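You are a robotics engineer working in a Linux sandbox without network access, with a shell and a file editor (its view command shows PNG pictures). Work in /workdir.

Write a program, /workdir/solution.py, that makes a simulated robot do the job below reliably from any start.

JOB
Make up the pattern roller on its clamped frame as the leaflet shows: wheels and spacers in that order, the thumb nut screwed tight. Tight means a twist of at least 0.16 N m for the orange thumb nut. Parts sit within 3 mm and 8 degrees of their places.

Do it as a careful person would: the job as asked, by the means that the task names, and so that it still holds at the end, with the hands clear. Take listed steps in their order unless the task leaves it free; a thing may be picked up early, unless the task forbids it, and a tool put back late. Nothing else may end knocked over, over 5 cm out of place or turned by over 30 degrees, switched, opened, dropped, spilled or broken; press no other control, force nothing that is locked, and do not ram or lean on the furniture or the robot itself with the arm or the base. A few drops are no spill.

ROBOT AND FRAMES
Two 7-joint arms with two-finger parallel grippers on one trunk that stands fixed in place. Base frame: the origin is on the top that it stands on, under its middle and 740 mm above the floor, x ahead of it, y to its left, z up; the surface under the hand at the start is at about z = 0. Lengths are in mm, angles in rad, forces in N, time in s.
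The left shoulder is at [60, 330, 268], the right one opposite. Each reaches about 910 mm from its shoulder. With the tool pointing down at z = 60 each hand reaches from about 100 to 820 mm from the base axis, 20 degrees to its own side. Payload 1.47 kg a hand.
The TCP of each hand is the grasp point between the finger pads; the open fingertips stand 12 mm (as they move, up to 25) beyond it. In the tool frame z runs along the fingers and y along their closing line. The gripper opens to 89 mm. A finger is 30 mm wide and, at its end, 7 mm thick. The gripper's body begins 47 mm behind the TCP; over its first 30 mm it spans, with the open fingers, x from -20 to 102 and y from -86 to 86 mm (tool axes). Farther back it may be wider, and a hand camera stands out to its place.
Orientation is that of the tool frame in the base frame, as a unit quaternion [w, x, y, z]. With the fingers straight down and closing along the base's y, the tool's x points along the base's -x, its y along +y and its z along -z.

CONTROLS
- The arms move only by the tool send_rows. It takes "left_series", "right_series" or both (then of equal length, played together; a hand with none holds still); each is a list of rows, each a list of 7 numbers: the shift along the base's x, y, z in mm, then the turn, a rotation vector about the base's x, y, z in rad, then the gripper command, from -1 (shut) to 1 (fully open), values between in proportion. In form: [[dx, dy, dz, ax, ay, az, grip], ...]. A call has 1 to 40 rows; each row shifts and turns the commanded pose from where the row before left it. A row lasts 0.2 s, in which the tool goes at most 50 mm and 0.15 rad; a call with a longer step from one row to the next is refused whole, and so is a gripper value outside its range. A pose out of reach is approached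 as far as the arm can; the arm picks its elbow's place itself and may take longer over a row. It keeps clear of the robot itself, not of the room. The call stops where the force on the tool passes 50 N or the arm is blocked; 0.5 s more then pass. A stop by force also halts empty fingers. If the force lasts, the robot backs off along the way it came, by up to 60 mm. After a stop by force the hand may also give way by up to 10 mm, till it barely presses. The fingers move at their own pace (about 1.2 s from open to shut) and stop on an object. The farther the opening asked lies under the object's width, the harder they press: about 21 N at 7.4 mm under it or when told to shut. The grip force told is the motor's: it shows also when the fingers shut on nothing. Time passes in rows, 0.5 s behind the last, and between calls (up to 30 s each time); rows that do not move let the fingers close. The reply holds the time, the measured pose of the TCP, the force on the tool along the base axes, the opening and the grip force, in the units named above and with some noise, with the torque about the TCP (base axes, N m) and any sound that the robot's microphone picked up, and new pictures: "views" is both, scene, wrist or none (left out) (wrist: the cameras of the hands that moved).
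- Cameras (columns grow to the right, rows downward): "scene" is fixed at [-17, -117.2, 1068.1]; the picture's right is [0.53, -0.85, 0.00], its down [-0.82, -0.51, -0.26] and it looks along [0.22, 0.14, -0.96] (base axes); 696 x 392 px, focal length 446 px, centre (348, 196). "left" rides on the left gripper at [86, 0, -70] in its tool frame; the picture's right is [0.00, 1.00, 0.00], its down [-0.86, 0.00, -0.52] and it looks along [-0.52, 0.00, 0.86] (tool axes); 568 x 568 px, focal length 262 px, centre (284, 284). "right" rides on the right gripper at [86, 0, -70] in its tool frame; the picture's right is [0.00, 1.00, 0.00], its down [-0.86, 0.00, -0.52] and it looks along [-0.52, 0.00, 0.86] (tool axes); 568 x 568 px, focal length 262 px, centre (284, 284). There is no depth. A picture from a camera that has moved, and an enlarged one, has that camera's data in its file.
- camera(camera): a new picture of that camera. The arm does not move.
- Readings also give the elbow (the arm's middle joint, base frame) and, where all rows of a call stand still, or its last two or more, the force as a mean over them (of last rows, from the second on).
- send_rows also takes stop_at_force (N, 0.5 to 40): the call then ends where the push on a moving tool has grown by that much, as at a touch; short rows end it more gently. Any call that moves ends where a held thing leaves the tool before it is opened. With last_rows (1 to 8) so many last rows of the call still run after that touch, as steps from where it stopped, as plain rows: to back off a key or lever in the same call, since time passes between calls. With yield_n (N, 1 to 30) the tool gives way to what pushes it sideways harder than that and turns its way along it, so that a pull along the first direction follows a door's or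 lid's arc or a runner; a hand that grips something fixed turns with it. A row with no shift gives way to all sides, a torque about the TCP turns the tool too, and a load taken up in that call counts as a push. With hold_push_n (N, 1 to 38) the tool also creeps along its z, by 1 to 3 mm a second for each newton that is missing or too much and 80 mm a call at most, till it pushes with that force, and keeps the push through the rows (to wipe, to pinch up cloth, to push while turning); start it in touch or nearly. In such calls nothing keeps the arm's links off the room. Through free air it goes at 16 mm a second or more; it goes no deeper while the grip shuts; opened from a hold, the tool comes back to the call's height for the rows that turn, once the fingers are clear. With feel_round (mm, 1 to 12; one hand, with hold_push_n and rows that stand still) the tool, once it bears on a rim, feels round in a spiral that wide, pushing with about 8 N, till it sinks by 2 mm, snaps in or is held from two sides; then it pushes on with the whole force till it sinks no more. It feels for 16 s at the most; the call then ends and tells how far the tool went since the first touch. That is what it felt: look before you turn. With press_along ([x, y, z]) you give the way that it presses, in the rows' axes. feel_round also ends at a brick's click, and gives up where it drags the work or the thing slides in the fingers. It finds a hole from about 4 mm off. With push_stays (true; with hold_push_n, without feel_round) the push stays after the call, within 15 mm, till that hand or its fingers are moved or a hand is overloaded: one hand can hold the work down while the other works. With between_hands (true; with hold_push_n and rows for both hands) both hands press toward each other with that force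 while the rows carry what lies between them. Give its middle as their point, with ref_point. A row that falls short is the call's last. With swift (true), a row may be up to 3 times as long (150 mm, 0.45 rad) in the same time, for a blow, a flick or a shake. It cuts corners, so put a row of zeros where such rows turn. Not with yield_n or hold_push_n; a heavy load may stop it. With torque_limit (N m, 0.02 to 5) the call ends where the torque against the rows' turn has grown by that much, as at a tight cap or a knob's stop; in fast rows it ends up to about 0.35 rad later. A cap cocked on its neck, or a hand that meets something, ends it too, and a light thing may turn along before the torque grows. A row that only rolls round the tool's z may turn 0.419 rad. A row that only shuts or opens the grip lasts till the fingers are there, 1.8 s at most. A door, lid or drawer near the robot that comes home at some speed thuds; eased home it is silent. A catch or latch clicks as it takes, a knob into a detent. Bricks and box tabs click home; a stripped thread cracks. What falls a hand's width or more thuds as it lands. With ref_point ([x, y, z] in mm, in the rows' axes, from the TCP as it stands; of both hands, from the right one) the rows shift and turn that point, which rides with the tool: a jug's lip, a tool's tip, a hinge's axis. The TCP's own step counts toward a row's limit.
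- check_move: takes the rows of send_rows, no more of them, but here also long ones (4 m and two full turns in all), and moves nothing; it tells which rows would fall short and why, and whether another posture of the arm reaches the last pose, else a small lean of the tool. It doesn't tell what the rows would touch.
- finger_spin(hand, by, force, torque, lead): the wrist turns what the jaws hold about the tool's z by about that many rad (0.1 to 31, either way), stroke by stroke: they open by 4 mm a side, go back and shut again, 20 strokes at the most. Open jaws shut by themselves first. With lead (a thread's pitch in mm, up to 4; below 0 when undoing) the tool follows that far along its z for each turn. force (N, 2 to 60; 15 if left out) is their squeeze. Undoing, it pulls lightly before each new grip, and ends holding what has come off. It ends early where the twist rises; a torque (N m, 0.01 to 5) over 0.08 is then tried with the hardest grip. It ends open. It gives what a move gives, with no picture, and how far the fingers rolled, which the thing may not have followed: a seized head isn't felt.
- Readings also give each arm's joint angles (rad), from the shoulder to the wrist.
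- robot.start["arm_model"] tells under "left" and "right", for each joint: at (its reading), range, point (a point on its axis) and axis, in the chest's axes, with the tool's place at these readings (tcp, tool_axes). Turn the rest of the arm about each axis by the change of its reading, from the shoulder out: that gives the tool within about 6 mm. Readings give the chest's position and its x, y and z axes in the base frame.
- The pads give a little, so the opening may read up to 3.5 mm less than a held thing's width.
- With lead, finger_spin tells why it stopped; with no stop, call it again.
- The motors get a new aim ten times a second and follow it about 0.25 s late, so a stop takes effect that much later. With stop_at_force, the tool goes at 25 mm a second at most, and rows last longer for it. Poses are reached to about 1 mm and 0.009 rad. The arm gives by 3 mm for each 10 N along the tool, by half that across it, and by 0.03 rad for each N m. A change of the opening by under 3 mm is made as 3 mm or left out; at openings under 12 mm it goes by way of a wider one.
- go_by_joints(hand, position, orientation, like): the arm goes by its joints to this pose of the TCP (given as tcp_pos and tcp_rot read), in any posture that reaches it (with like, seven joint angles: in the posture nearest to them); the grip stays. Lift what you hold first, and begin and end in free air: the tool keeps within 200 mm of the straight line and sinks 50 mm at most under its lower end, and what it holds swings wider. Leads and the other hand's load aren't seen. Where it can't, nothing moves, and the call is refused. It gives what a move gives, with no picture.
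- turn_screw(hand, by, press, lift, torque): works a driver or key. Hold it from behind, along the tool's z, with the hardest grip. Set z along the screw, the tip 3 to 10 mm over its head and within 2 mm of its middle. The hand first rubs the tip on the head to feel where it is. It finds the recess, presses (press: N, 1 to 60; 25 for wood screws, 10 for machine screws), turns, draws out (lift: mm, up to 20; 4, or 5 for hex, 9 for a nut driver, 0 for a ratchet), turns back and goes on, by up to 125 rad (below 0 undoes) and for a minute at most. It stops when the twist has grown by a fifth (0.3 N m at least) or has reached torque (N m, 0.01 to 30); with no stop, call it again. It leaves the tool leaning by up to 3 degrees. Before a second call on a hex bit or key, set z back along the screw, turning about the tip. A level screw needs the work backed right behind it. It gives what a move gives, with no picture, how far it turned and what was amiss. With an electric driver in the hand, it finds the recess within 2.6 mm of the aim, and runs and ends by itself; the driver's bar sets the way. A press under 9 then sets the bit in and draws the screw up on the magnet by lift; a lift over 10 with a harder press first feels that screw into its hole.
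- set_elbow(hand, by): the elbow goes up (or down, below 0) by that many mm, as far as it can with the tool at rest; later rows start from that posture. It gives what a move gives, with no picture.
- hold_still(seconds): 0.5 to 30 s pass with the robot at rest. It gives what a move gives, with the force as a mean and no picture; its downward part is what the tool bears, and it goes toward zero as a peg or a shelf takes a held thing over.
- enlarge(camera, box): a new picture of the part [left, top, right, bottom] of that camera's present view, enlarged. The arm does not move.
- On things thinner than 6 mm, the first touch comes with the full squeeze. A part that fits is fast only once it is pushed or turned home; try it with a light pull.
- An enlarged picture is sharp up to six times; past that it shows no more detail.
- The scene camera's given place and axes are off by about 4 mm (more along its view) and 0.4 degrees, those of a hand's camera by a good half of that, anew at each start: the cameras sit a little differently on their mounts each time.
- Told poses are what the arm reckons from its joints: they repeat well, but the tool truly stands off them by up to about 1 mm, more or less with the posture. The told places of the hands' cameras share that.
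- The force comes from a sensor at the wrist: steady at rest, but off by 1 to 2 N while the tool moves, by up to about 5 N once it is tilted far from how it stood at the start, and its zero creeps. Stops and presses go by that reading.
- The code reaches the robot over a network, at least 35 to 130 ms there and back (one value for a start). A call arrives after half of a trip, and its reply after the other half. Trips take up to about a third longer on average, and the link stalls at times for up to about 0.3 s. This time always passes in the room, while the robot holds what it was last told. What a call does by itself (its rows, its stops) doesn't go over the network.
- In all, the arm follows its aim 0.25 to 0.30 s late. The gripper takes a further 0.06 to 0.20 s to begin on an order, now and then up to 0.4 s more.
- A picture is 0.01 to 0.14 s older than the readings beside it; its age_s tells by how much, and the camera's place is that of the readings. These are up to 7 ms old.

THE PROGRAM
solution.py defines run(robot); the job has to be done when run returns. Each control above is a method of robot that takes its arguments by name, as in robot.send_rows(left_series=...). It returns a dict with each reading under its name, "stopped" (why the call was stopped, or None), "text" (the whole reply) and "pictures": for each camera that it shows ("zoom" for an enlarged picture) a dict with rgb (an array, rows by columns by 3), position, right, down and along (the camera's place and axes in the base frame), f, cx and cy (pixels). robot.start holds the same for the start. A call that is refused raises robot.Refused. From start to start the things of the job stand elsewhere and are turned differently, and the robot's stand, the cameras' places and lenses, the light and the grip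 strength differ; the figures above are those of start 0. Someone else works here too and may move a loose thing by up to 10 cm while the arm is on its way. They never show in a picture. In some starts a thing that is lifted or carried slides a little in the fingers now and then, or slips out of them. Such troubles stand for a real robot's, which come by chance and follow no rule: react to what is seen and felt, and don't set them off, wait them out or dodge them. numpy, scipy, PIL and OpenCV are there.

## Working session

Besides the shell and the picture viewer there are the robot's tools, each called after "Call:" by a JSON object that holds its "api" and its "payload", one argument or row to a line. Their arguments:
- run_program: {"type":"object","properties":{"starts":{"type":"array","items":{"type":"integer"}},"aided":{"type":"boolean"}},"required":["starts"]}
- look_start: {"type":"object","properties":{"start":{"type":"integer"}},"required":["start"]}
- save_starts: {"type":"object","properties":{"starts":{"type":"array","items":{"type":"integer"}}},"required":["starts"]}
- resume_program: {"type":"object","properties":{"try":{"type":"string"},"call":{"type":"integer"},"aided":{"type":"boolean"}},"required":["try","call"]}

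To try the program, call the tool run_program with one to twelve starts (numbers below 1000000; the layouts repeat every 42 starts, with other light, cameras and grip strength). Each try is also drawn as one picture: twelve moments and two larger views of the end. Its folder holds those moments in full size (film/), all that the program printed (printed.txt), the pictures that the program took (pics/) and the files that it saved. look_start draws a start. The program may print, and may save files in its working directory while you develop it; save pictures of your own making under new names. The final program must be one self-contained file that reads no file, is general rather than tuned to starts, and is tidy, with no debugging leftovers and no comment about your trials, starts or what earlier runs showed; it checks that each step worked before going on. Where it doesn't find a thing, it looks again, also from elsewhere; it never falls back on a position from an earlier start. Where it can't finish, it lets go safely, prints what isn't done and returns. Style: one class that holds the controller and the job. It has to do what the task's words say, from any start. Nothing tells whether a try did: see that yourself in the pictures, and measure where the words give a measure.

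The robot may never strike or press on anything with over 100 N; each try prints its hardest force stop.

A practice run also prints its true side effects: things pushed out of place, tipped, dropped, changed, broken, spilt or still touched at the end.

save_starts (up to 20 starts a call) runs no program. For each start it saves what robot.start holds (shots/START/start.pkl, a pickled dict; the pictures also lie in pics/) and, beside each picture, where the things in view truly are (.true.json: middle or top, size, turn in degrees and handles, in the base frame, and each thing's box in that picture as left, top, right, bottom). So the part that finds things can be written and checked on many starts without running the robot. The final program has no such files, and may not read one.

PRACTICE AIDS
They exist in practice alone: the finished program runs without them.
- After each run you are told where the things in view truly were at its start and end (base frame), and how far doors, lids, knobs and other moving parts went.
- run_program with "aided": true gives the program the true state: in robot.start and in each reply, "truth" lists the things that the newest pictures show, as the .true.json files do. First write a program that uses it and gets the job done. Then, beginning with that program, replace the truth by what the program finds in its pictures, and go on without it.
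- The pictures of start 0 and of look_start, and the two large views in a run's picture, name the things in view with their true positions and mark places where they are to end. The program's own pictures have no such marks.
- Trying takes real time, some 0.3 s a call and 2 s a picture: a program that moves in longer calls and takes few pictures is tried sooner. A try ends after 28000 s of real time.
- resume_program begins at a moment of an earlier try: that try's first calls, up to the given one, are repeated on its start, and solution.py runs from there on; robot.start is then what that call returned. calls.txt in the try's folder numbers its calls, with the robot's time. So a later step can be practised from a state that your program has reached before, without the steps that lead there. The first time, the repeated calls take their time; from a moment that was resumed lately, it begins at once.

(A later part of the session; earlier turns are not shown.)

View /workdir/view/a.png

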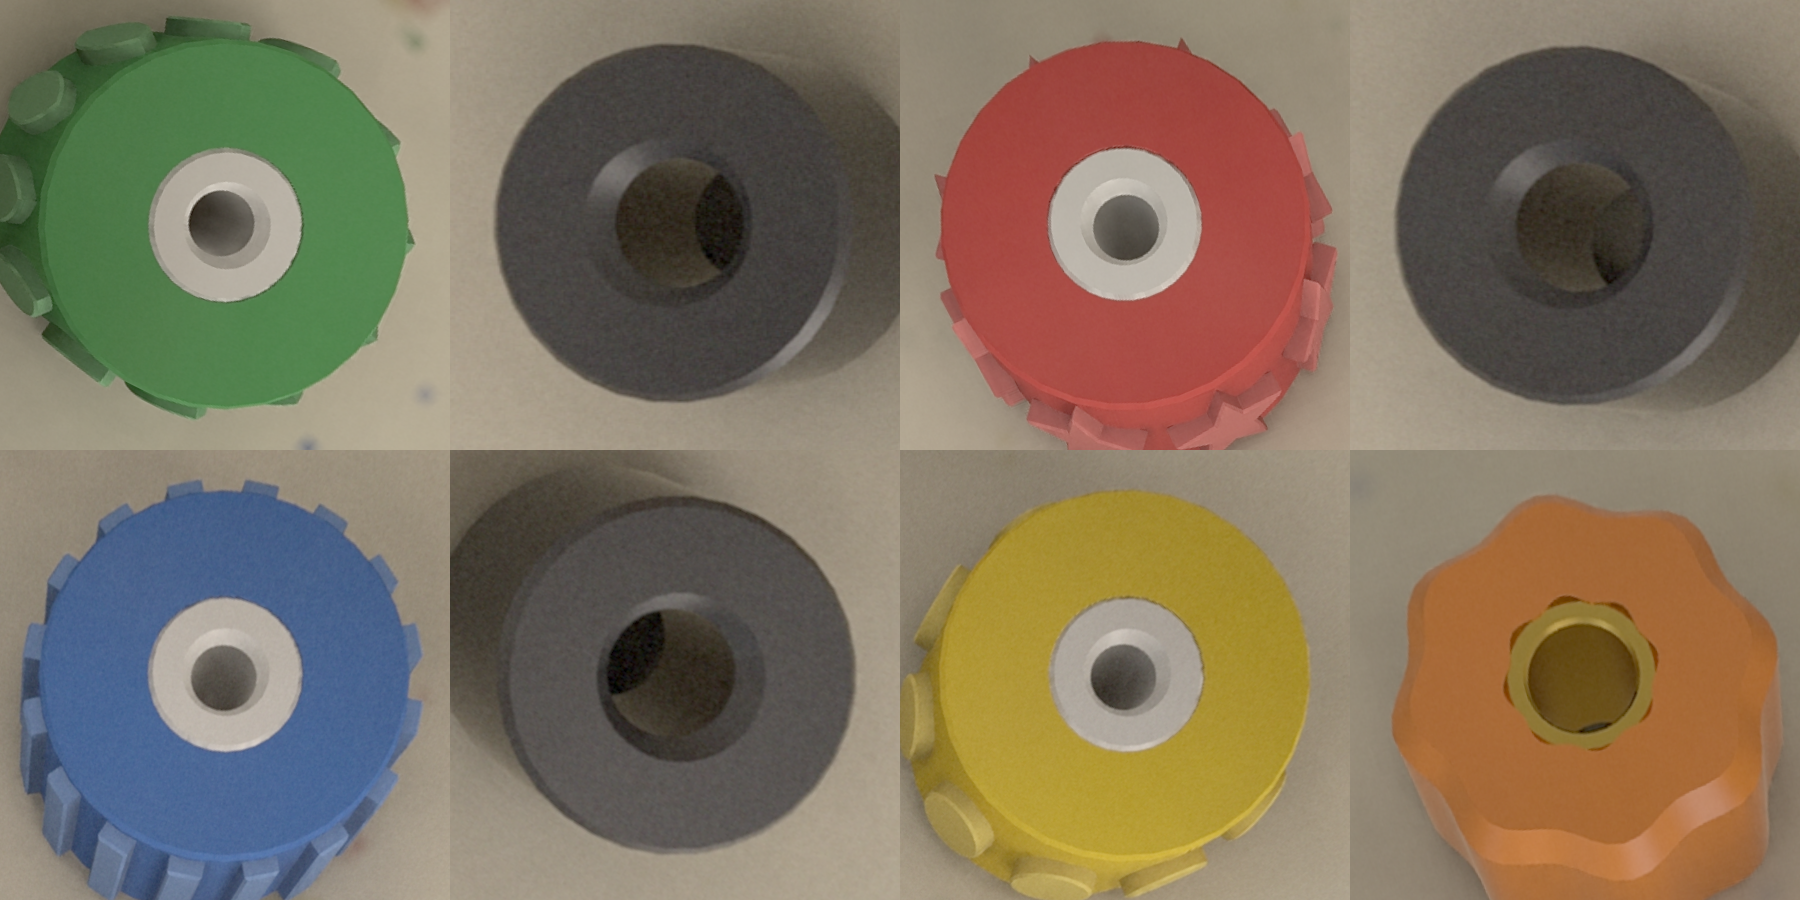

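```bash
cd /workdir; ls; ls src dev; wc -l src/*; cat src/00_head.py src/05_init.py src/10_model.py
```

```text
dev
pics
runs
shots
solution.py
src
start0
view
dev:
_cur.py
aid1.py
base.py
col.py
geo.py
kin.py
mk.py
mont.py
off.py
ov1.py
ov2.py
ov3.py
ov4.py
ov5.py
probe1.py
probe2.py
t1.py
t2.py
t3.py
t4.py
t5.py
t_wide.py
tab.py
trace.py

src:
00_head.py
05_init.py
10_model.py
15_motion.py
20_plans.py
30_wide.py
40_close.py
60_job.py
   76 src/00_head.py
   48 src/05_init.py
  195 src/10_model.py
  119 src/15_motion.py
  150 src/20_plans.py
  211 src/30_wide.py
   62 src/40_close.py
  122 src/60_job.py
  983 total
"""Make up the pattern roller: thread the wheels and spacers on the axle, screw the nut tight.

Lengths are in mm, angles in rad.  Poses are planned in joint space against a model of the
robot and of what the cameras have found; the last stretch of every approach is a straight,
force-guarded move.
"""
import itertools
from types import SimpleNamespace as Record

import cv2
import numpy as np
from scipy.optimize import least_squares, minimize
from scipy.sparse.csgraph import dijkstra
from scipy.spatial.transform import Rotation

HANDS = ("left", "right")
UP = np.array([0.0, 0.0, 1.0])

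# The kit.  Parts: outer radius and height.
WHEELS = ("green", "red", "blue", "yellow")
SIZE = {**{wheel: (26.0, 20.0) for wheel in WHEELS}, "spacer": (12.0, 12.0), "nut": (15.0, 16.0)}
COLLAR_TOP, AXLE_TOP, AXLE_RADIUS = 31.0, 162.0, 4.0
THREAD_LENGTH = 12.8
TIGHT = 0.16

# The clamped frame, in its own axes (origin under the axle, x towards the handle):
# middle, half sizes, whether it is an upright cylinder.
FRAME_SOLIDS = (
    ((68, 0, 6), (115, 37, 6), False),
    ((148, 0, 58), (12, 28, 59), False),
    ((135, 0, 93), (62, 14, 14), False),
    ((60, 0, 93), (20, 5, 5), False),
    ((44, 0, 55), (6, 5, 42), False),
    ((26, 0, 16), (16, 19, 9), False),
    ((0, 0, 16), (14, 0, 16), True),
    ((0, 0, 81), (4, 0, 81), True),
)

# The leaflet is an A3 sheet that leans back; places on it are (across, up) from the middle
# of its lower edge.  The four large wheel pictures are listed in the order of their steps.
SHEET_WIDTH, SHEET_HEIGHT, SHEET_LEAN = 420.0, 297.0, 0.475
WHEEL_PICTURES = ((-55, 233), (143, 234), (-53, 147), (147, 147))

# The right arm's links as capsules (link, one end, other end, radius); the left arm is its
# mirror image.  Links 0 to 3 are measured from the shoulder, 4 from the elbow, 5 and 6 from
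# the wrist, all with the arm stretched upwards.
ARM_CAPSULES = (
    (0, (0, 0, -250), (0, 0, -100), 46), (0, (-55, 0, -240), (-85, 0, -240), 22),
    (1, (0, 0, -60), (0, 0, 0), 48), (1, (0, 25, 0), (0, 25, 0), 46),
    (2, (0, 80, 0), (0, 75, 130), 45), (2, (0, 35, 140), (0, 0, 150), 47), (2, (0, 0, 190), (0, 0, 190), 47),
    (3, (0, 0, 230), (45, 20, 285), 48), (3, (52, -25, 293), (52, -25, 293), 46),
    (4, (0, -80, 0), (-77, -70, 85), 42), (4, (-77, -35, 85), (-77, 0, 90), 44), (4, (-77, 0, 130), (-77, 0, 170), 43),
    (5, (0, 0, -140), (0, 0, -110), 42), (5, (0, -30, -90), (0, -52, -60), 33), (5, (0, -50, -30), (0, -48, 0), 35),
    (6, (0, -5, 0), (0, 25, 0), 42), (6, (-38, 10, 5), (-38, 10, 5), 42), (6, (-76, 0, -5), (-76, 0, 55), 38),
)
# The hand without its fingers, as spheres (x, y, z, radius) in the tool's axes.
HAND_SPHERES = (
    *((x, y, -57, 10) for x in (-15, 15) for y in (-42, -21, 0, 21, 42)),
    *((0, y, -78, 28) for y in (-26, 0, 26)), (0, -20, -104, 33), (0, 20, -104, 33),
    (0, -10, -132, 38), (0, 10, -132, 38), (0, 0, -165, 39), (0, -42, -164, 11), (0, 42, -164, 11),
    (-42, 0, -99, 25), (91, 0, -81, 21), (68, 0, -101, 7), (52, 0, -111, 7),
)
PALM, FULL_OPENING, FINGER_HALF_WIDTH = 47.0, 89.0, 15.0
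PARKED = np.array([0.0, -0.2, 0.0, 0.95, 0.0, 2.3, 0.0])
LEVERS = np.array([750.0, 750.0, 450.0, 550.0, 250.0, 260.0, 110.0])  # how far each joint moves the hand
RELAY_COST = 2.8  # of setting a part down and taking it again, on the scale of the postures' costs

# The trunk between the arms: middle, half sizes, upright cylinder or not, lean about y.
TRUNK_SOLIDS = (
    ((0, 0, 23), (49, 0, 23), True, 0.0),
    ((0, 0, 65), (42, 0, 22), True, 0.0),
    ((5, 0, 97), (66, 27, 11), False, 0.0),
    ((-77, 0, 105), (34, 0, 19), True, 0.0),
    ((-95, 0, 480), (16, 16, 400), False, -0.24),
    ((-150, 0, 900), (130, 110, 130), False, 0.0),
)


class RollerJob:
    """Controls the robot and does the job."""

    def __init__(self, robot):
        self.robot = robot
        self.state = robot.start
        self.arm = {hand: self.build_arm(hand) for hand in HANDS}
        self.grip = {hand: 1.0 for hand in HANDS}
        self.load = {hand: None for hand in HANDS}
        self.mount = {camera: np.zeros(6) for camera in robot.start["pictures"]}
        self.lens = {hand: self.lens_of(hand) for hand in HANDS}
        self.table_colour = {}
        self.views = []
        self.frame = self.leaflet = self.table = None
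        self.parts = []
        self.stack = []
        self.stations = {}
        self.failures = []
        self.unseen = np.zeros(0)
        self.rest = {hand: PARKED for hand in HANDS}
        self.random = np.random.default_rng(0)

    # ------------------------------------------------------------------ readings

    def call(self, control, **arguments):
        """Use a control and keep its readings."""
        reply = getattr(self.robot, control)(**arguments)
        if "left_tcp_pos" in reply:
            self.state = reply
        return reply

    def position(self, hand):
        return np.array(self.state[hand + "_tcp_pos"], float)

    def axes(self, hand):
        return Rotation.from_quat(np.roll(self.state[hand + "_tcp_rot"], -1)).as_matrix()

    def posture(self, hand):
        return np.array(self.state[hand + "_joint angles"]) * self.arm[hand].sense

    def opening(self, hand):
        return self.state[hand + "_gripper_width"]

    def stack_top(self):
        return COLLAR_TOP + sum(SIZE[kind][1] for kind in self.stack)

    # ------------------------------------------------------------------ the robot's model

    def build_arm(self, hand):
        """Link lengths, joint senses and limits from the robot's own description."""
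        model = self.robot.start["arm_model"][hand]
        turn, shift, points, axes = Rotation.identity(), np.zeros(3), [], []
        for point, axis, reading in zip(model["point"], model["axis"], model["at"]):
            points.append(turn.apply(point) + shift)
            axes.append(turn.apply(axis))
            turn = turn * Rotation.from_rotvec(-reading * np.array(axis))
            shift = points[-1] - turn.apply(point)
        sense = np.sign(np.sum(axes, 1))
        spheres = [(link, *(np.array(a) + share * np.subtract(b, a)) * (1, sense[0], 1), radius)
                   for link, a, b, radius in ARM_CAPSULES
                   for share in np.linspace(0, 1, 1 + int(np.ceil(np.linalg.norm(np.subtract(b, a)) / radius)))]
        return Record(shoulder=points[0] + self.robot.start["chest position"], upper=points[3] - points[0],
                      fore=points[4] - points[3], wrist=points[6] - points[4], sense=sense,
                      tool=np.linalg.norm(turn.apply(model["tcp"]) + shift - points[6]),
                      limits=np.sort(np.array(model["range"]) * sense[:, None], 1), spheres=np.array(spheres))

    @staticmethod
    def turned(axis, angles):
        """Rotation matrices about the x (0), y (1) or z axis (2)."""
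        angles = np.asarray(angles, float)
        i, j = (axis + 1) % 3, (axis + 2) % 3
        turns = np.zeros(angles.shape + (3, 3))
        turns[..., axis, axis] = 1
        turns[..., i, i] = turns[..., j, j] = np.cos(angles)
        turns[..., j, i], turns[..., i, j] = np.sin(angles), -np.sin(angles)
        return turns

    def pointing(self, heading, tilt=0.0):
        """Tool axes: fingers down, camera side towards heading and raised by tilt."""
        return self.turned(2, heading) @ self.turned(1, -np.asarray(tilt)) @ np.diag([1.0, -1.0, -1.0])

    def links(self, hand, postures):
        """Origins and axes of the links 0 to 6 and of the tool, for rows of joint angles."""
        arm, postures = self.arm[hand], np.atleast_2d(postures)
        axes = [np.broadcast_to(np.eye(3), (len(postures), 3, 3))]
        for joint in range(7):
            axes.append(axes[-1] @ self.turned(2 - joint % 2, postures[:, joint]))
        axes[7] = axes[7] * (-1, -1, 1)
        shoulder = np.broadcast_to(arm.shoulder, (len(postures), 3))
        elbow = shoulder + axes[3] @ arm.upper
        wrist = elbow + axes[4] @ arm.fore
        tcp = wrist + axes[6] @ arm.wrist + arm.tool * axes[7][:, :, 2]
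        return np.stack([shoulder] * 4 + [elbow, wrist, wrist, tcp], 1), np.stack(axes, 1)

    def solve(self, hand, position, axes, swing=0.0, branch=1):
        """Joint angles for tool poses, NaN where there are none.

        swing turns the wrist about the tool away from the arm's plane; branch (1 or -1) is
        the side on which the elbow stands.  All arguments may be arrays of equal length.
        """
        arm = self.arm[hand]
        flange = axes * (-1, -1, 1)
        outward = np.einsum("...ji,...j->...i", flange, (position - arm.shoulder) * (1, 1, 0))
        roll = self.wrapped(np.pi - np.arctan2(outward[..., 1], outward[..., 0]) + swing)
        sixth = flange @ self.turned(2, -roll)
        span = position - arm.tool * axes[..., 2] - sixth @ arm.wrist - arm.shoulder
        upper, fore = np.linalg.norm(arm.upper), np.linalg.norm(arm.fore)
        with np.errstate(invalid="ignore"):
            elbow = np.arccos((np.sum(span ** 2, -1) - upper ** 2 - fore ** 2) / (2 * upper * fore))
            elbow += np.arctan2(arm.upper[0], arm.upper[2]) - np.arctan2(arm.fore[0], arm.fore[2])
            inner = self.turned(1, -elbow) @ arm.upper + arm.fore
            local = np.einsum("...ji,...j->...i", sixth, span)
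            pitch = self.wrapped(np.arctan2(-local[..., 0], local[..., 2]) - branch * np.arccos(
                inner[..., 2] / np.hypot(local[..., 0], local[..., 2])))
        fifth = sixth @ self.turned(1, -pitch)
        local = np.einsum("...ji,...j->...i", fifth, span) * np.sign(inner[..., :1])
        twist = np.arctan2(-local[..., 1], local[..., 0])
        third = fifth @ self.turned(2, -twist) @ self.turned(1, -elbow)
        side = np.where(third[..., 2, 0] > 0, -1.0, 1.0)
        postures = np.stack(np.broadcast_arrays(
            np.arctan2(side * third[..., 1, 2], side * third[..., 0, 2]),
            side * np.arccos(np.clip(third[..., 2, 2], -1, 1)),
            np.arctan2(side * third[..., 2, 1], -side * third[..., 2, 0]), elbow, twist, pitch, roll), -1)
        within = np.all((postures > arm.limits[:, 0] + 0.08) & (postures < arm.limits[:, 1] - 0.08), -1)
        return np.where(within[..., None], postures, np.nan)

    @staticmethod
    def wrapped(angles):
        return (angles + np.pi) % (2 * np.pi) - np.pi

    @staticmethod
    def finger_reach(opening):
        """How far the fingertips stand beyond the TCP; the linkage draws them in as they open."""
        return np.sqrt(55.0 ** 2 - (opening / 2 - 9.0) ** 2) - 29.9

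    def hand_spheres(self, opening, load=None):
        """The hand, its fingers and what they hold as spheres (x, y, z, radius) in the tool's axes."""
        tip, inner = self.finger_reach(opening), opening / 2
        knuckle = np.array([0, 44 + 0.39 * opening, tip - 68 - 0.1 * opening, 10])
        hinge = np.array([0, inner + 9, tip - 44, 12])
        finger = [*((x, inner + 3.5, tip - 3.5, 3.7) for x in (-11.5, -4, 4, 11.5)),
                  *((x, inner + 6.5, tip - depth, 7.5) for x in (-8, 8) for depth in (15, 29)),
                  hinge, (hinge + knuckle) / 2, knuckle]
        held = [] if load is None else [(*load.foot - (0, 0, 8), SIZE[load.kind][0] + 2)]
        return np.vstack([HAND_SPHERES, finger, np.array(finger) * (1, -1, 1, 1), *held])

    def body(self, hand, postures, opening, load=None):
        """The arm as spheres: middles for each posture, radii and the links they belong to."""
        spheres = np.vstack([self.arm[hand].spheres, np.insert(self.hand_spheres(opening, load), 0, 7, 1)])
        link = spheres[:, 0].astype(int)
        origins, axes = self.links(hand, postures)
        return origins[:, link] + np.einsum("nmij,mj->nmi", axes[:, link], spheres[:, 1:4]), spheres[:, 4], link

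    def robot_spheres(self, hands=HANDS):
        """Middles and radii of the spheres of these arms as they stand."""
        bodies = [self.body(hand, self.posture(hand), self.opening(hand), self.load[hand]) for hand in hands]
        return np.vstack([middles[0] for middles, _, _ in bodies]), np.hstack([radii for _, radii, _ in bodies])

    # ------------------------------------------------------------------ the room's model

    def fixtures(self):
        """Trunk, frame, stack and leaflet as solids (middle, axes, half sizes, round, berth)."""
        solids = [(middle, self.turned(1, lean), half, is_round, 3.0) for middle, half, is_round, lean in TRUNK_SOLIDS]
        if self.frame is not None:
            solids += [(self.placed(self.frame, middle), self.turned(2, self.frame[2]), half, is_round, 2.0)
                       for middle, half, is_round in FRAME_SOLIDS]
            if self.stack:
                half = (self.stack_top() - COLLAR_TOP) / 2
                solids.append(((*self.frame[:2], COLLAR_TOP + half), np.eye(3), (SIZE["red"][0], 0, half), True, 1.0))
        if self.leaflet is not None:
            turn = self.turned(2, self.leaflet[2])
            solids += [(self.placed(self.leaflet, self.on_sheet((0, SHEET_HEIGHT / 2))),
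                        turn @ self.turned(0, -SHEET_LEAN),
                        (SHEET_WIDTH / 2, 3, SHEET_HEIGHT / 2), False, 10.0),
                       (self.placed(self.leaflet, (0, 135, 70)), turn, (SHEET_WIDTH / 2 - 10, 58, 70), False, 8.0)]
        return solids

    def loose_solids(self, ignore=None):
        """The parts that lie on the table, as solids."""
        return [(part.middle, np.eye(3), (SIZE[part.kind][0], 0, part.middle[2]), True, 2.0)
                for part in self.parts if part is not ignore]

    @staticmethod
    def distances(points, solids):
        """For each point the least distance to any solid, less that solid's berth."""
        least = np.full(points.shape[:-1], np.inf)
        for middle, axes, half, is_round, berth in solids:
            local = np.abs((points - middle) @ axes)
            if is_round:
                local[..., 0], local[..., 1] = np.hypot(local[..., 0], local[..., 1]), -1e3
            local -= half
            outside = np.sqrt(np.sum(np.maximum(local, 0) ** 2, -1))
            least = np.minimum(least, outside + np.minimum(local.max(-1), 0) - berth)
        return least

    def clearance(self, hand, postures, opening, solids, load=None, at_work=False, other=None):
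        """For each posture the free room round the arm, below zero where it comes too near.

        at_work lets the hand come down to the table; other is the posture of the other arm,
        if not its present one.
        """
        middles, radii, link = self.body(hand, postures, opening, load)
        moving = link > 1
        points, sizes = middles[:, moving], radii[moving] + np.where(link[moving] < 7, 6.0, 0.0)
        gaps = np.minimum(self.distances(points, solids), points[..., 2] + at_work * 100 * (radii[moving] < 8))
        if self.table is not None:
            local = (points @ self.turned(2, self.table.yaw))[..., :2]
            gaps = np.minimum(gaps, np.minimum(local - self.table.low + 250, self.table.high + (250, 0) - local).min(-1))
        least = (gaps - sizes).min(1)
        partner = HANDS[1 - HANDS.index(hand)]
        others, other_radii, _ = self.body(partner, self.posture(partner) if other is None else other, self.opening(partner))
        least = np.minimum(least, self.gaps(points, radii[moving], others, other_radii).min((1, 2)) - 10)
        near, far = link < 6, link > 3
        apart = (link[far][None, :] - link[near][:, None] > 2) | ((link[far] == 7) & (link[near] == 5)[:, None])
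        own = self.gaps(middles[:, near], radii[near], middles[:, far], radii[far])
        return np.minimum(least, np.where(apart, own, np.inf).min((1, 2)) - 6)

    @staticmethod
    def gaps(middles, radii, other_middles, other_radii):
        """The gaps between the spheres of two sets, posture by posture."""
        squares = (np.sum(middles ** 2, -1)[:, :, None] + np.sum(other_middles ** 2, -1)[:, None, :]
                   - 2 * middles @ other_middles.transpose(0, 2, 1))
        return np.sqrt(np.maximum(squares, 0)) - radii[:, None] - other_radii

    def in_sight(self, view, points, solids, border=8):
        """Which points lie inside a picture with neither a solid nor the robot before them."""
        points = np.atleast_2d(points)
        seen = np.all(np.abs(self.project(view, points) - view.half) < view.half - border, -1)
        rays = points - view.position
        for middle, axes, half, is_round, _ in solids:
            half = np.array((half[0], half[0], half[2]) if is_round else half)
            origin, ways = (view.position - middle) @ axes, rays @ axes + 1e-9
            one, two = (-half - origin) / ways, (half - origin) / ways
            enter, leave = np.minimum(one, two).max(-1), np.maximum(one, two).min(-1)
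            seen &= (enter > leave) | (enter > 1) | (leave < 0)
        middles, radii = view.robot[0] - view.position, view.robot[1]
        lengths = np.linalg.norm(rays, axis=-1, keepdims=True)
        along = rays / lengths @ middles.T
        squares = np.sum(middles ** 2, -1)
        blocked = (squares - along ** 2 < radii ** 2) & (along > 0) & (along < lengths) & (squares > radii ** 2)
        return seen & ~blocked.any(-1)
```

```bash
cd /workdir; cat src/15_motion.py src/20_plans.py
```

```text
    # ------------------------------------------------------------------ moving

    def rows(self, hand, rows, **options):
        """Send rows of shifts and turns with the present grip; tell why they stopped, if they did."""
        series = [[*map(float, row), self.grip[hand]] for row in rows]
        reply = self.call("send_rows", **{hand + "_series": series}, **options)
        self.check_load(hand)
        return reply["stopped"]

    def glide(self, hand, position, axes=None, guard=8.0):
        """Go straight to a pose; tell whether the tool got there without meeting anything."""
        shift = position - self.position(hand)
        turn = np.zeros(3) if axes is None else Rotation.from_matrix(axes @ self.axes(hand).T).as_rotvec()
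        count = int(np.clip(np.ceil(max(np.linalg.norm(shift) / 5, np.linalg.norm(turn) / 0.1)), 1, 40))
        stopped = self.rows(hand, [np.hstack([shift, turn]) / count] * count, stop_at_force=guard)
        return not stopped or np.linalg.norm(position - self.position(hand)) < 1.0

    def set_opening(self, hand, opening):
        self.grip[hand] = float(np.clip(2 * opening / FULL_OPENING - 1, -1, 1))
        self.rows(hand, np.zeros((1, 6)))

    def check_load(self, hand):
        """Notice a part that has left the fingers."""
        load = self.load[hand]
        if load is not None and self.opening(hand) < 2 * SIZE[load.kind][0] - 9:
            self.load[hand] = None
            self.unseen[:] = 1.0
            raise RuntimeError(f"the {load.kind} part slipped out of the fingers")

    def route(self, hand, goal, margin):
        """Postures that lead to goal by free, straight joint moves; None if none are found."""
        ends = np.array([self.posture(hand), goal])
        setting = (self.opening(hand), self.fixtures() + self.loose_solids(), self.load[hand])
        at_ends = self.clearance(hand, ends, *setting)

        def free(postures):
            away = np.abs(postures[:, None] - ends) @ LEVERS
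            wanted = np.minimum(margin, (at_ends - 1 + away * margin / 500).min(1))
            return self.clearance(hand, postures, *setting) >= wanted

        def passable(one, two):
            postures = np.linspace(one, two, 2 + int(np.abs(two - one) @ LEVERS / (margin + 8)))
            return free(postures[::5]).all() and free(postures).all()

        if passable(*ends):
            return [goal]
        nodes = self.waypoints(hand, ends)
        nodes = np.vstack([ends, nodes[free(nodes)]])
        costs = np.linalg.norm((nodes[:, None] - nodes) * LEVERS, axis=-1) + 150
        if self.load[hand] is not None:
            heights = np.maximum(self.links(hand, nodes)[0][:, 7, 2] - 220, 0)
            costs += 2 * (heights[:, None] + heights)
        passed = set()
        for _ in range(250):
            lengths, before = dijkstra(costs, indices=0, return_predecessors=True)
            if not np.isfinite(lengths[1]):
                break
            way = [1]
            while way[0] != 0:
                way.insert(0, before[way[0]])
            for one, two in zip(way, way[1:]):
                if (one, two) not in passed and not passable(nodes[one], nodes[two]):
                    costs[one, two] = costs[two, one] = np.inf
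                    break
                passed.add((one, two))
            else:
                return list(nodes[way[1:]])
        return None

    def waypoints(self, hand, ends):
        """Postures through which a route between two postures may lead."""
        origins, axes = self.links(hand, ends)
        outward = np.einsum("nji,nj->ni", axes[:, 7] * (-1, -1, 1), (origins[:, 7] - origins[:, 0]) * (1, 1, 0))
        swings = ends[:, 6] - np.pi + np.arctan2(outward[:, 1], outward[:, 0])
        raised = [self.solve(hand, origins[:, 7] + lift * UP, axes[:, 7], swings) for lift in (50, 130, 230)]
        shares = self.random.uniform(size=(60, 1))
        between = ends[0] + shares * (ends[1] - ends[0])
        upright = between + self.random.uniform(0, 1, (60, 1)) * (PARKED - between) * (0, 1, 1, 1, 1, 1, 0)
        nodes = np.vstack([*raised, upright + self.random.normal(0, 0.15, upright.shape),
                           *(end + self.random.normal(0, spread, (12, 7)) for end in ends for spread in (0.15, 0.4))])
        limits = self.arm[hand].limits
        return np.clip(nodes[np.isfinite(nodes[:, 0])], limits[:, 0] + 0.1, limits[:, 1] - 0.1)

    def travel(self, hand, goal):
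        """Bring an arm to a posture through free air."""
        for margin in (22, 14, 8, 4):
            way = self.route(hand, goal, margin)
            if way is not None and all(self.swing_to(hand, posture) for posture in way):
                return
        raise RuntimeError(f"the {hand} arm found no free way")

    def swing_to(self, hand, goal):
        """A straight joint move, made in short hops so that the arm keeps to it."""
        start = self.posture(hand)
        length = np.abs((goal - start) * (1, 1, 1, 1, 1, 1, 0.4)).max()
        if length < 0.01:
            return True
        origins, axes = self.links(hand, goal)
        if length < 0.75:
            try:
                reply = self.call("go_by_joints", hand=hand, position=origins[0, 7].tolist(),
                                  orientation=np.roll(Rotation.from_matrix(axes[0, 7]).as_quat(), 1).tolist(),
                                  like=(goal * self.arm[hand].sense).tolist())
                self.check_load(hand)
                return not reply["stopped"] and np.abs(self.posture(hand) - goal).max() < 0.3
            except self.robot.Refused:
                if length < 0.15:
                    return False
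        return self.swing_to(hand, (start + goal) / 2) and self.swing_to(hand, goal)

    def park(self, hand):
        """Raise an arm out of the other one's way."""
        if np.abs(self.posture(hand) - self.rest[hand]).max() > 0.15:
            self.travel(hand, self.rest[hand])

    def bring(self, hand, posture):
        """Bring an arm to a posture, with the other one parked."""
        self.park(HANDS[1 - HANDS.index(hand)])
        self.travel(hand, posture)
    # ------------------------------------------------------------------ choosing postures

    def choose_rest(self, hand):
        """The raised posture in which an arm waits: turned outwards as far as the walls allow."""
        turns, leans = (grid.ravel() for grid in np.meshgrid(np.arange(-1.6, 1.61, 0.2), (0.0, 0.2, 0.4)))
        postures = PARKED + np.outer(turns, np.eye(7)[0]) + np.outer(leans, np.eye(7)[1])
        room = self.clearance(hand, postures, FULL_OPENING, self.fixtures(), other=PARKED)
        outwards = 0.4 * np.sign(self.arm[hand].shoulder[1])
        return postures[np.argmax(np.minimum(room, 35) - 8 * np.abs(turns - outwards) - 20 * leans)]

    @staticmethod
    def crowding(free, room):
        """The cost of paths with so much clearance at their points; the first point needs more."""
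        least = np.minimum(free.min(1), free[:, 0] - 8)
        return np.where(least > -3, 3 * np.maximum(1 - least / room, 0) ** 2, np.inf)

    def choose(self, hand, paths, axes, costs, opening, solids, room=12.0):
        """The best of several straight tool paths, with the postures along it; None if none will do.

        paths holds a few points for each candidate, axes its tool axes and costs what speaks
        against it.  Less than room round the arm costs extra.
        """
        swings = (0, 0.3, -0.3, 0.6, -0.6, 0.9, -0.9, 1.3, -1.3, 1.7, -1.7, 2.2, -2.2)
        spheres = self.hand_spheres(opening)
        middles = paths[:, :, None] + (spheres[:, :3] @ axes.transpose(0, 2, 1))[:, None]
        crowded = self.crowding((self.distances(middles, solids) - spheres[:, 3]).min(2), room)
        index, swing, branch = (grid.ravel() for grid in np.meshgrid(
            np.flatnonzero(np.isfinite(crowded + costs)), swings, (1, -1)))
        reached = np.isfinite(self.solve(hand, paths[index, -1], axes[index], swing, branch)[:, 0])
        index, swing, branch = index[reached], swing[reached], branch[reached]
        postures = self.solve(hand, paths[index], axes[index, None], swing[:, None], branch[:, None])
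        limits = self.arm[hand].limits
        slack = np.minimum(postures - limits[:, 0], limits[:, 1] - postures).min(1)
        costs = (costs[index] + 0.5 * np.abs(swing) + 0.5 * (branch < 0) + 2 * np.maximum(0.35 - slack, 0).sum(1)
                 + 3 * np.maximum(0.8 - postures[..., 3], 0).max(1) + np.ptp(postures, axis=1).max(1) ** 2
                 + 0.05 * np.abs(postures[:, 0] - self.posture(hand)).sum(1))
        bounds = costs + crowded[index]
        order = np.argsort(bounds)[:min(np.isfinite(bounds).sum(), 2400)]
        other, best = self.rest[HANDS[1 - HANDS.index(hand)]], None
        for first in range(0, len(order), 40):
            batch = order[first:first + 40]
            if best is not None and bounds[batch[0]] > best.cost:
                break
            free = self.clearance(hand, postures[batch].reshape(-1, 7), opening, solids, at_work=True, other=other)
            totals = costs[batch] + self.crowding(free.reshape(len(batch), -1), room)
            pick = batch[np.argmin(totals)]
            if totals.min() < (np.inf if best is None else best.cost):
                best = Record(hand=hand, cost=totals.min(), index=index[pick], axes=axes[index[pick]],
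                              path=paths[index[pick]], postures=postures[pick], opening=opening)
        return best

    def grasps(self, kind, plain):
        """Ways of taking a part that lies flat: plain ones from straight above, or slanted ones.

        For each: the tool's axes, the middle of the part's underside in these axes, the way from
        the grasp back to where the approach begins, and what speaks against it.
        """
        radius, height = SIZE[kind]
        if plain:
            heading = np.arange(48) * np.pi / 24
            tilt, lean, side, slant = np.zeros((4, len(heading)))
            gap, length = tilt + (4.5 if kind == "nut" else 2.5), tilt + 65
        else:
            heading, tilt, lean, side, slant, gap, length = self.random.uniform(
                (0, -0.55, -0.3, -12, -1, -4, 20), (2 * np.pi, 1.1, 0.3, 12, 2, height - 6, 150), (9000, 7)).T
            lean = np.sign(lean) * np.maximum(np.abs(lean) - 0.1, 0)
            slant, gap, length = np.clip(slant, 0, 1), np.maximum(gap, 2.5), np.maximum(length, 60)
        axes = self.pointing(heading, tilt) @ self.turned(0, lean)
        up = axes[:, 2]
        crossing = gap + FINGER_HALF_WIDTH * np.abs(up[:, 0]) + side * up[:, 0] + (radius + 12) * np.abs(up[:, 1])
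        feet = np.outer(side, (1, 0, 0)) + self.finger_reach(2 * radius) * UP - crossing[:, None] * up
        depth = height - crossing - radius * np.abs(up[:, 1])
        back = length[:, None] * (np.outer(1 - slant, UP) - slant[:, None] * axes[:, :, 2])
        costs = np.abs(tilt) + 5 * np.abs(lean) + 0.3 * np.maximum(8 - depth, 0) + 0.002 * length
        usable = depth > 4
        return axes[usable], feet[usable], back[usable], costs[usable]

    def plan_reach(self, hand, place, grasps, opening, solids):
        """The best of these grasps for a hand at a place on the table."""
        axes, feet, back, costs = grasps
        ends = place - np.einsum("nij,nj->ni", axes, feet)
        paths = ends[:, None] + back[:, None] * np.array([[1.0], [0.7], [0.4], [0.15], [0.0]])
        for failed in self.failures:
            if failed.hand == hand and np.linalg.norm(failed.place - place) < 15:
                costs = costs + 6 * np.exp(-np.sum((axes - failed.axes) ** 2, (1, 2)) / 0.2)
        near = [solid for solid in solids if self.distances(place[None], [solid])[0] < 700]
        plan = self.choose(hand, paths, axes, costs, opening, near)
        if plan is not None:
            plan.place, plan.foot = place, feet[plan.index]
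        return plan

    def plan_grasp(self, part, slanted_too=True):
        """The best way to take a part; plain, with a hand that reaches the axle, if possible."""
        solids = self.fixtures() + self.loose_solids(part)
        best = None
        for plain, spare, extra in ((True, 26, 0.0), (True, 14, 0.8), (False, 14, RELAY_COST)):
            if (best is not None and best.total < extra + 0.4) or not (plain or slanted_too):
                break
            grasps = self.grasps(part.kind, plain)
            for hand in HANDS:
                plan = self.plan_reach(hand, part.middle - (0, 0, SIZE[part.kind][1] / 2), grasps,
                                       2 * SIZE[part.kind][0] + spare, solids)
                if plan is not None:
                    plan.direct = plain and hand in self.stations
                    plan.total = plan.cost + (extra + self.stations[hand].cost if plan.direct else RELAY_COST)
                    best = plan if best is None or plan.total < best.total else best
        return best

    def plan_stations(self):
        """For each hand that can work at the axle, its best posture there."""
        headings = np.arange(24) * np.pi / 12
        heights = AXLE_TOP + np.array([65, 20, -PALM + 12])
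        paths = np.tile(np.array([*self.frame[:2], 0]) + np.outer(heights, UP), (len(headings), 1, 1))
        plans = [self.choose(hand, paths, self.pointing(headings), 0 * headings, 70.0, self.fixtures(), 25.0)
                 for hand in HANDS]
        plans = [plan for plan in plans if plan is not None]
        if not plans:
            raise RuntimeError("neither hand reaches the axle")
        least = min(plan.cost for plan in plans)
        return {plan.hand: Record(postures=plan.postures, axes=plan.axes, cost=plan.cost - least, tip=None)
                for plan in plans if plan.cost < least + 2}

    def plan_relay(self, hand):
        """How to set the held part down at a free place from which it can be taken plainly."""
        load = self.load[hand]
        solids = self.fixtures() + self.loose_solids()
        room = self.distances(self.spots + 15 * UP, solids)
        shoulders = np.array([self.arm[other].shoulder for other in (hand, min(self.stations, key=lambda name: self.stations[name].cost))])
        strain = np.abs(np.linalg.norm((self.spots[:, None] - shoulders)[..., :2], axis=-1) - 450).max(1)
        costs = (3 * np.maximum(110 - room, 0) + np.maximum(strain, 100) + 300 * self.unseen
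                 + 0.2 * np.linalg.norm(self.spots[:, :2] - self.frame[:2], axis=1))
        costs[(room < 55) | (self.table_margin(self.spots) < 70)] = np.inf
        headings = np.arange(24) * np.pi / 12
        grasps = (self.turned(2, headings) @ load.level, np.tile(load.foot, (24, 1)), np.tile(65 * UP, (24, 1)), 0 * headings)
        for _ in range(12):
            spot = self.spots[np.argmin(costs)]
            if np.isinf(costs.min()):
                break
            costs[np.linalg.norm(self.spots - spot, axis=1) < 70] = np.inf
            plan = self.plan_reach(hand, spot, grasps, 2 * SIZE[load.kind][0] + 14, solids)
            if plan is not None and plan.cost < 3:
                onward = self.plan_grasp(Record(kind=load.kind, middle=spot + SIZE[load.kind][1] / 2 * UP), False)
                if onward is not None and onward.direct and onward.total < 2:
                    return plan
        raise RuntimeError("there is no free place to set a part down")

    def table_margin(self, points):
        """How far inside the table's edges points lie."""
        local = (points @ self.turned(2, self.table.yaw))[..., :2]
        return np.minimum(local - self.table.low, self.table.high - local).min(-1)
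```

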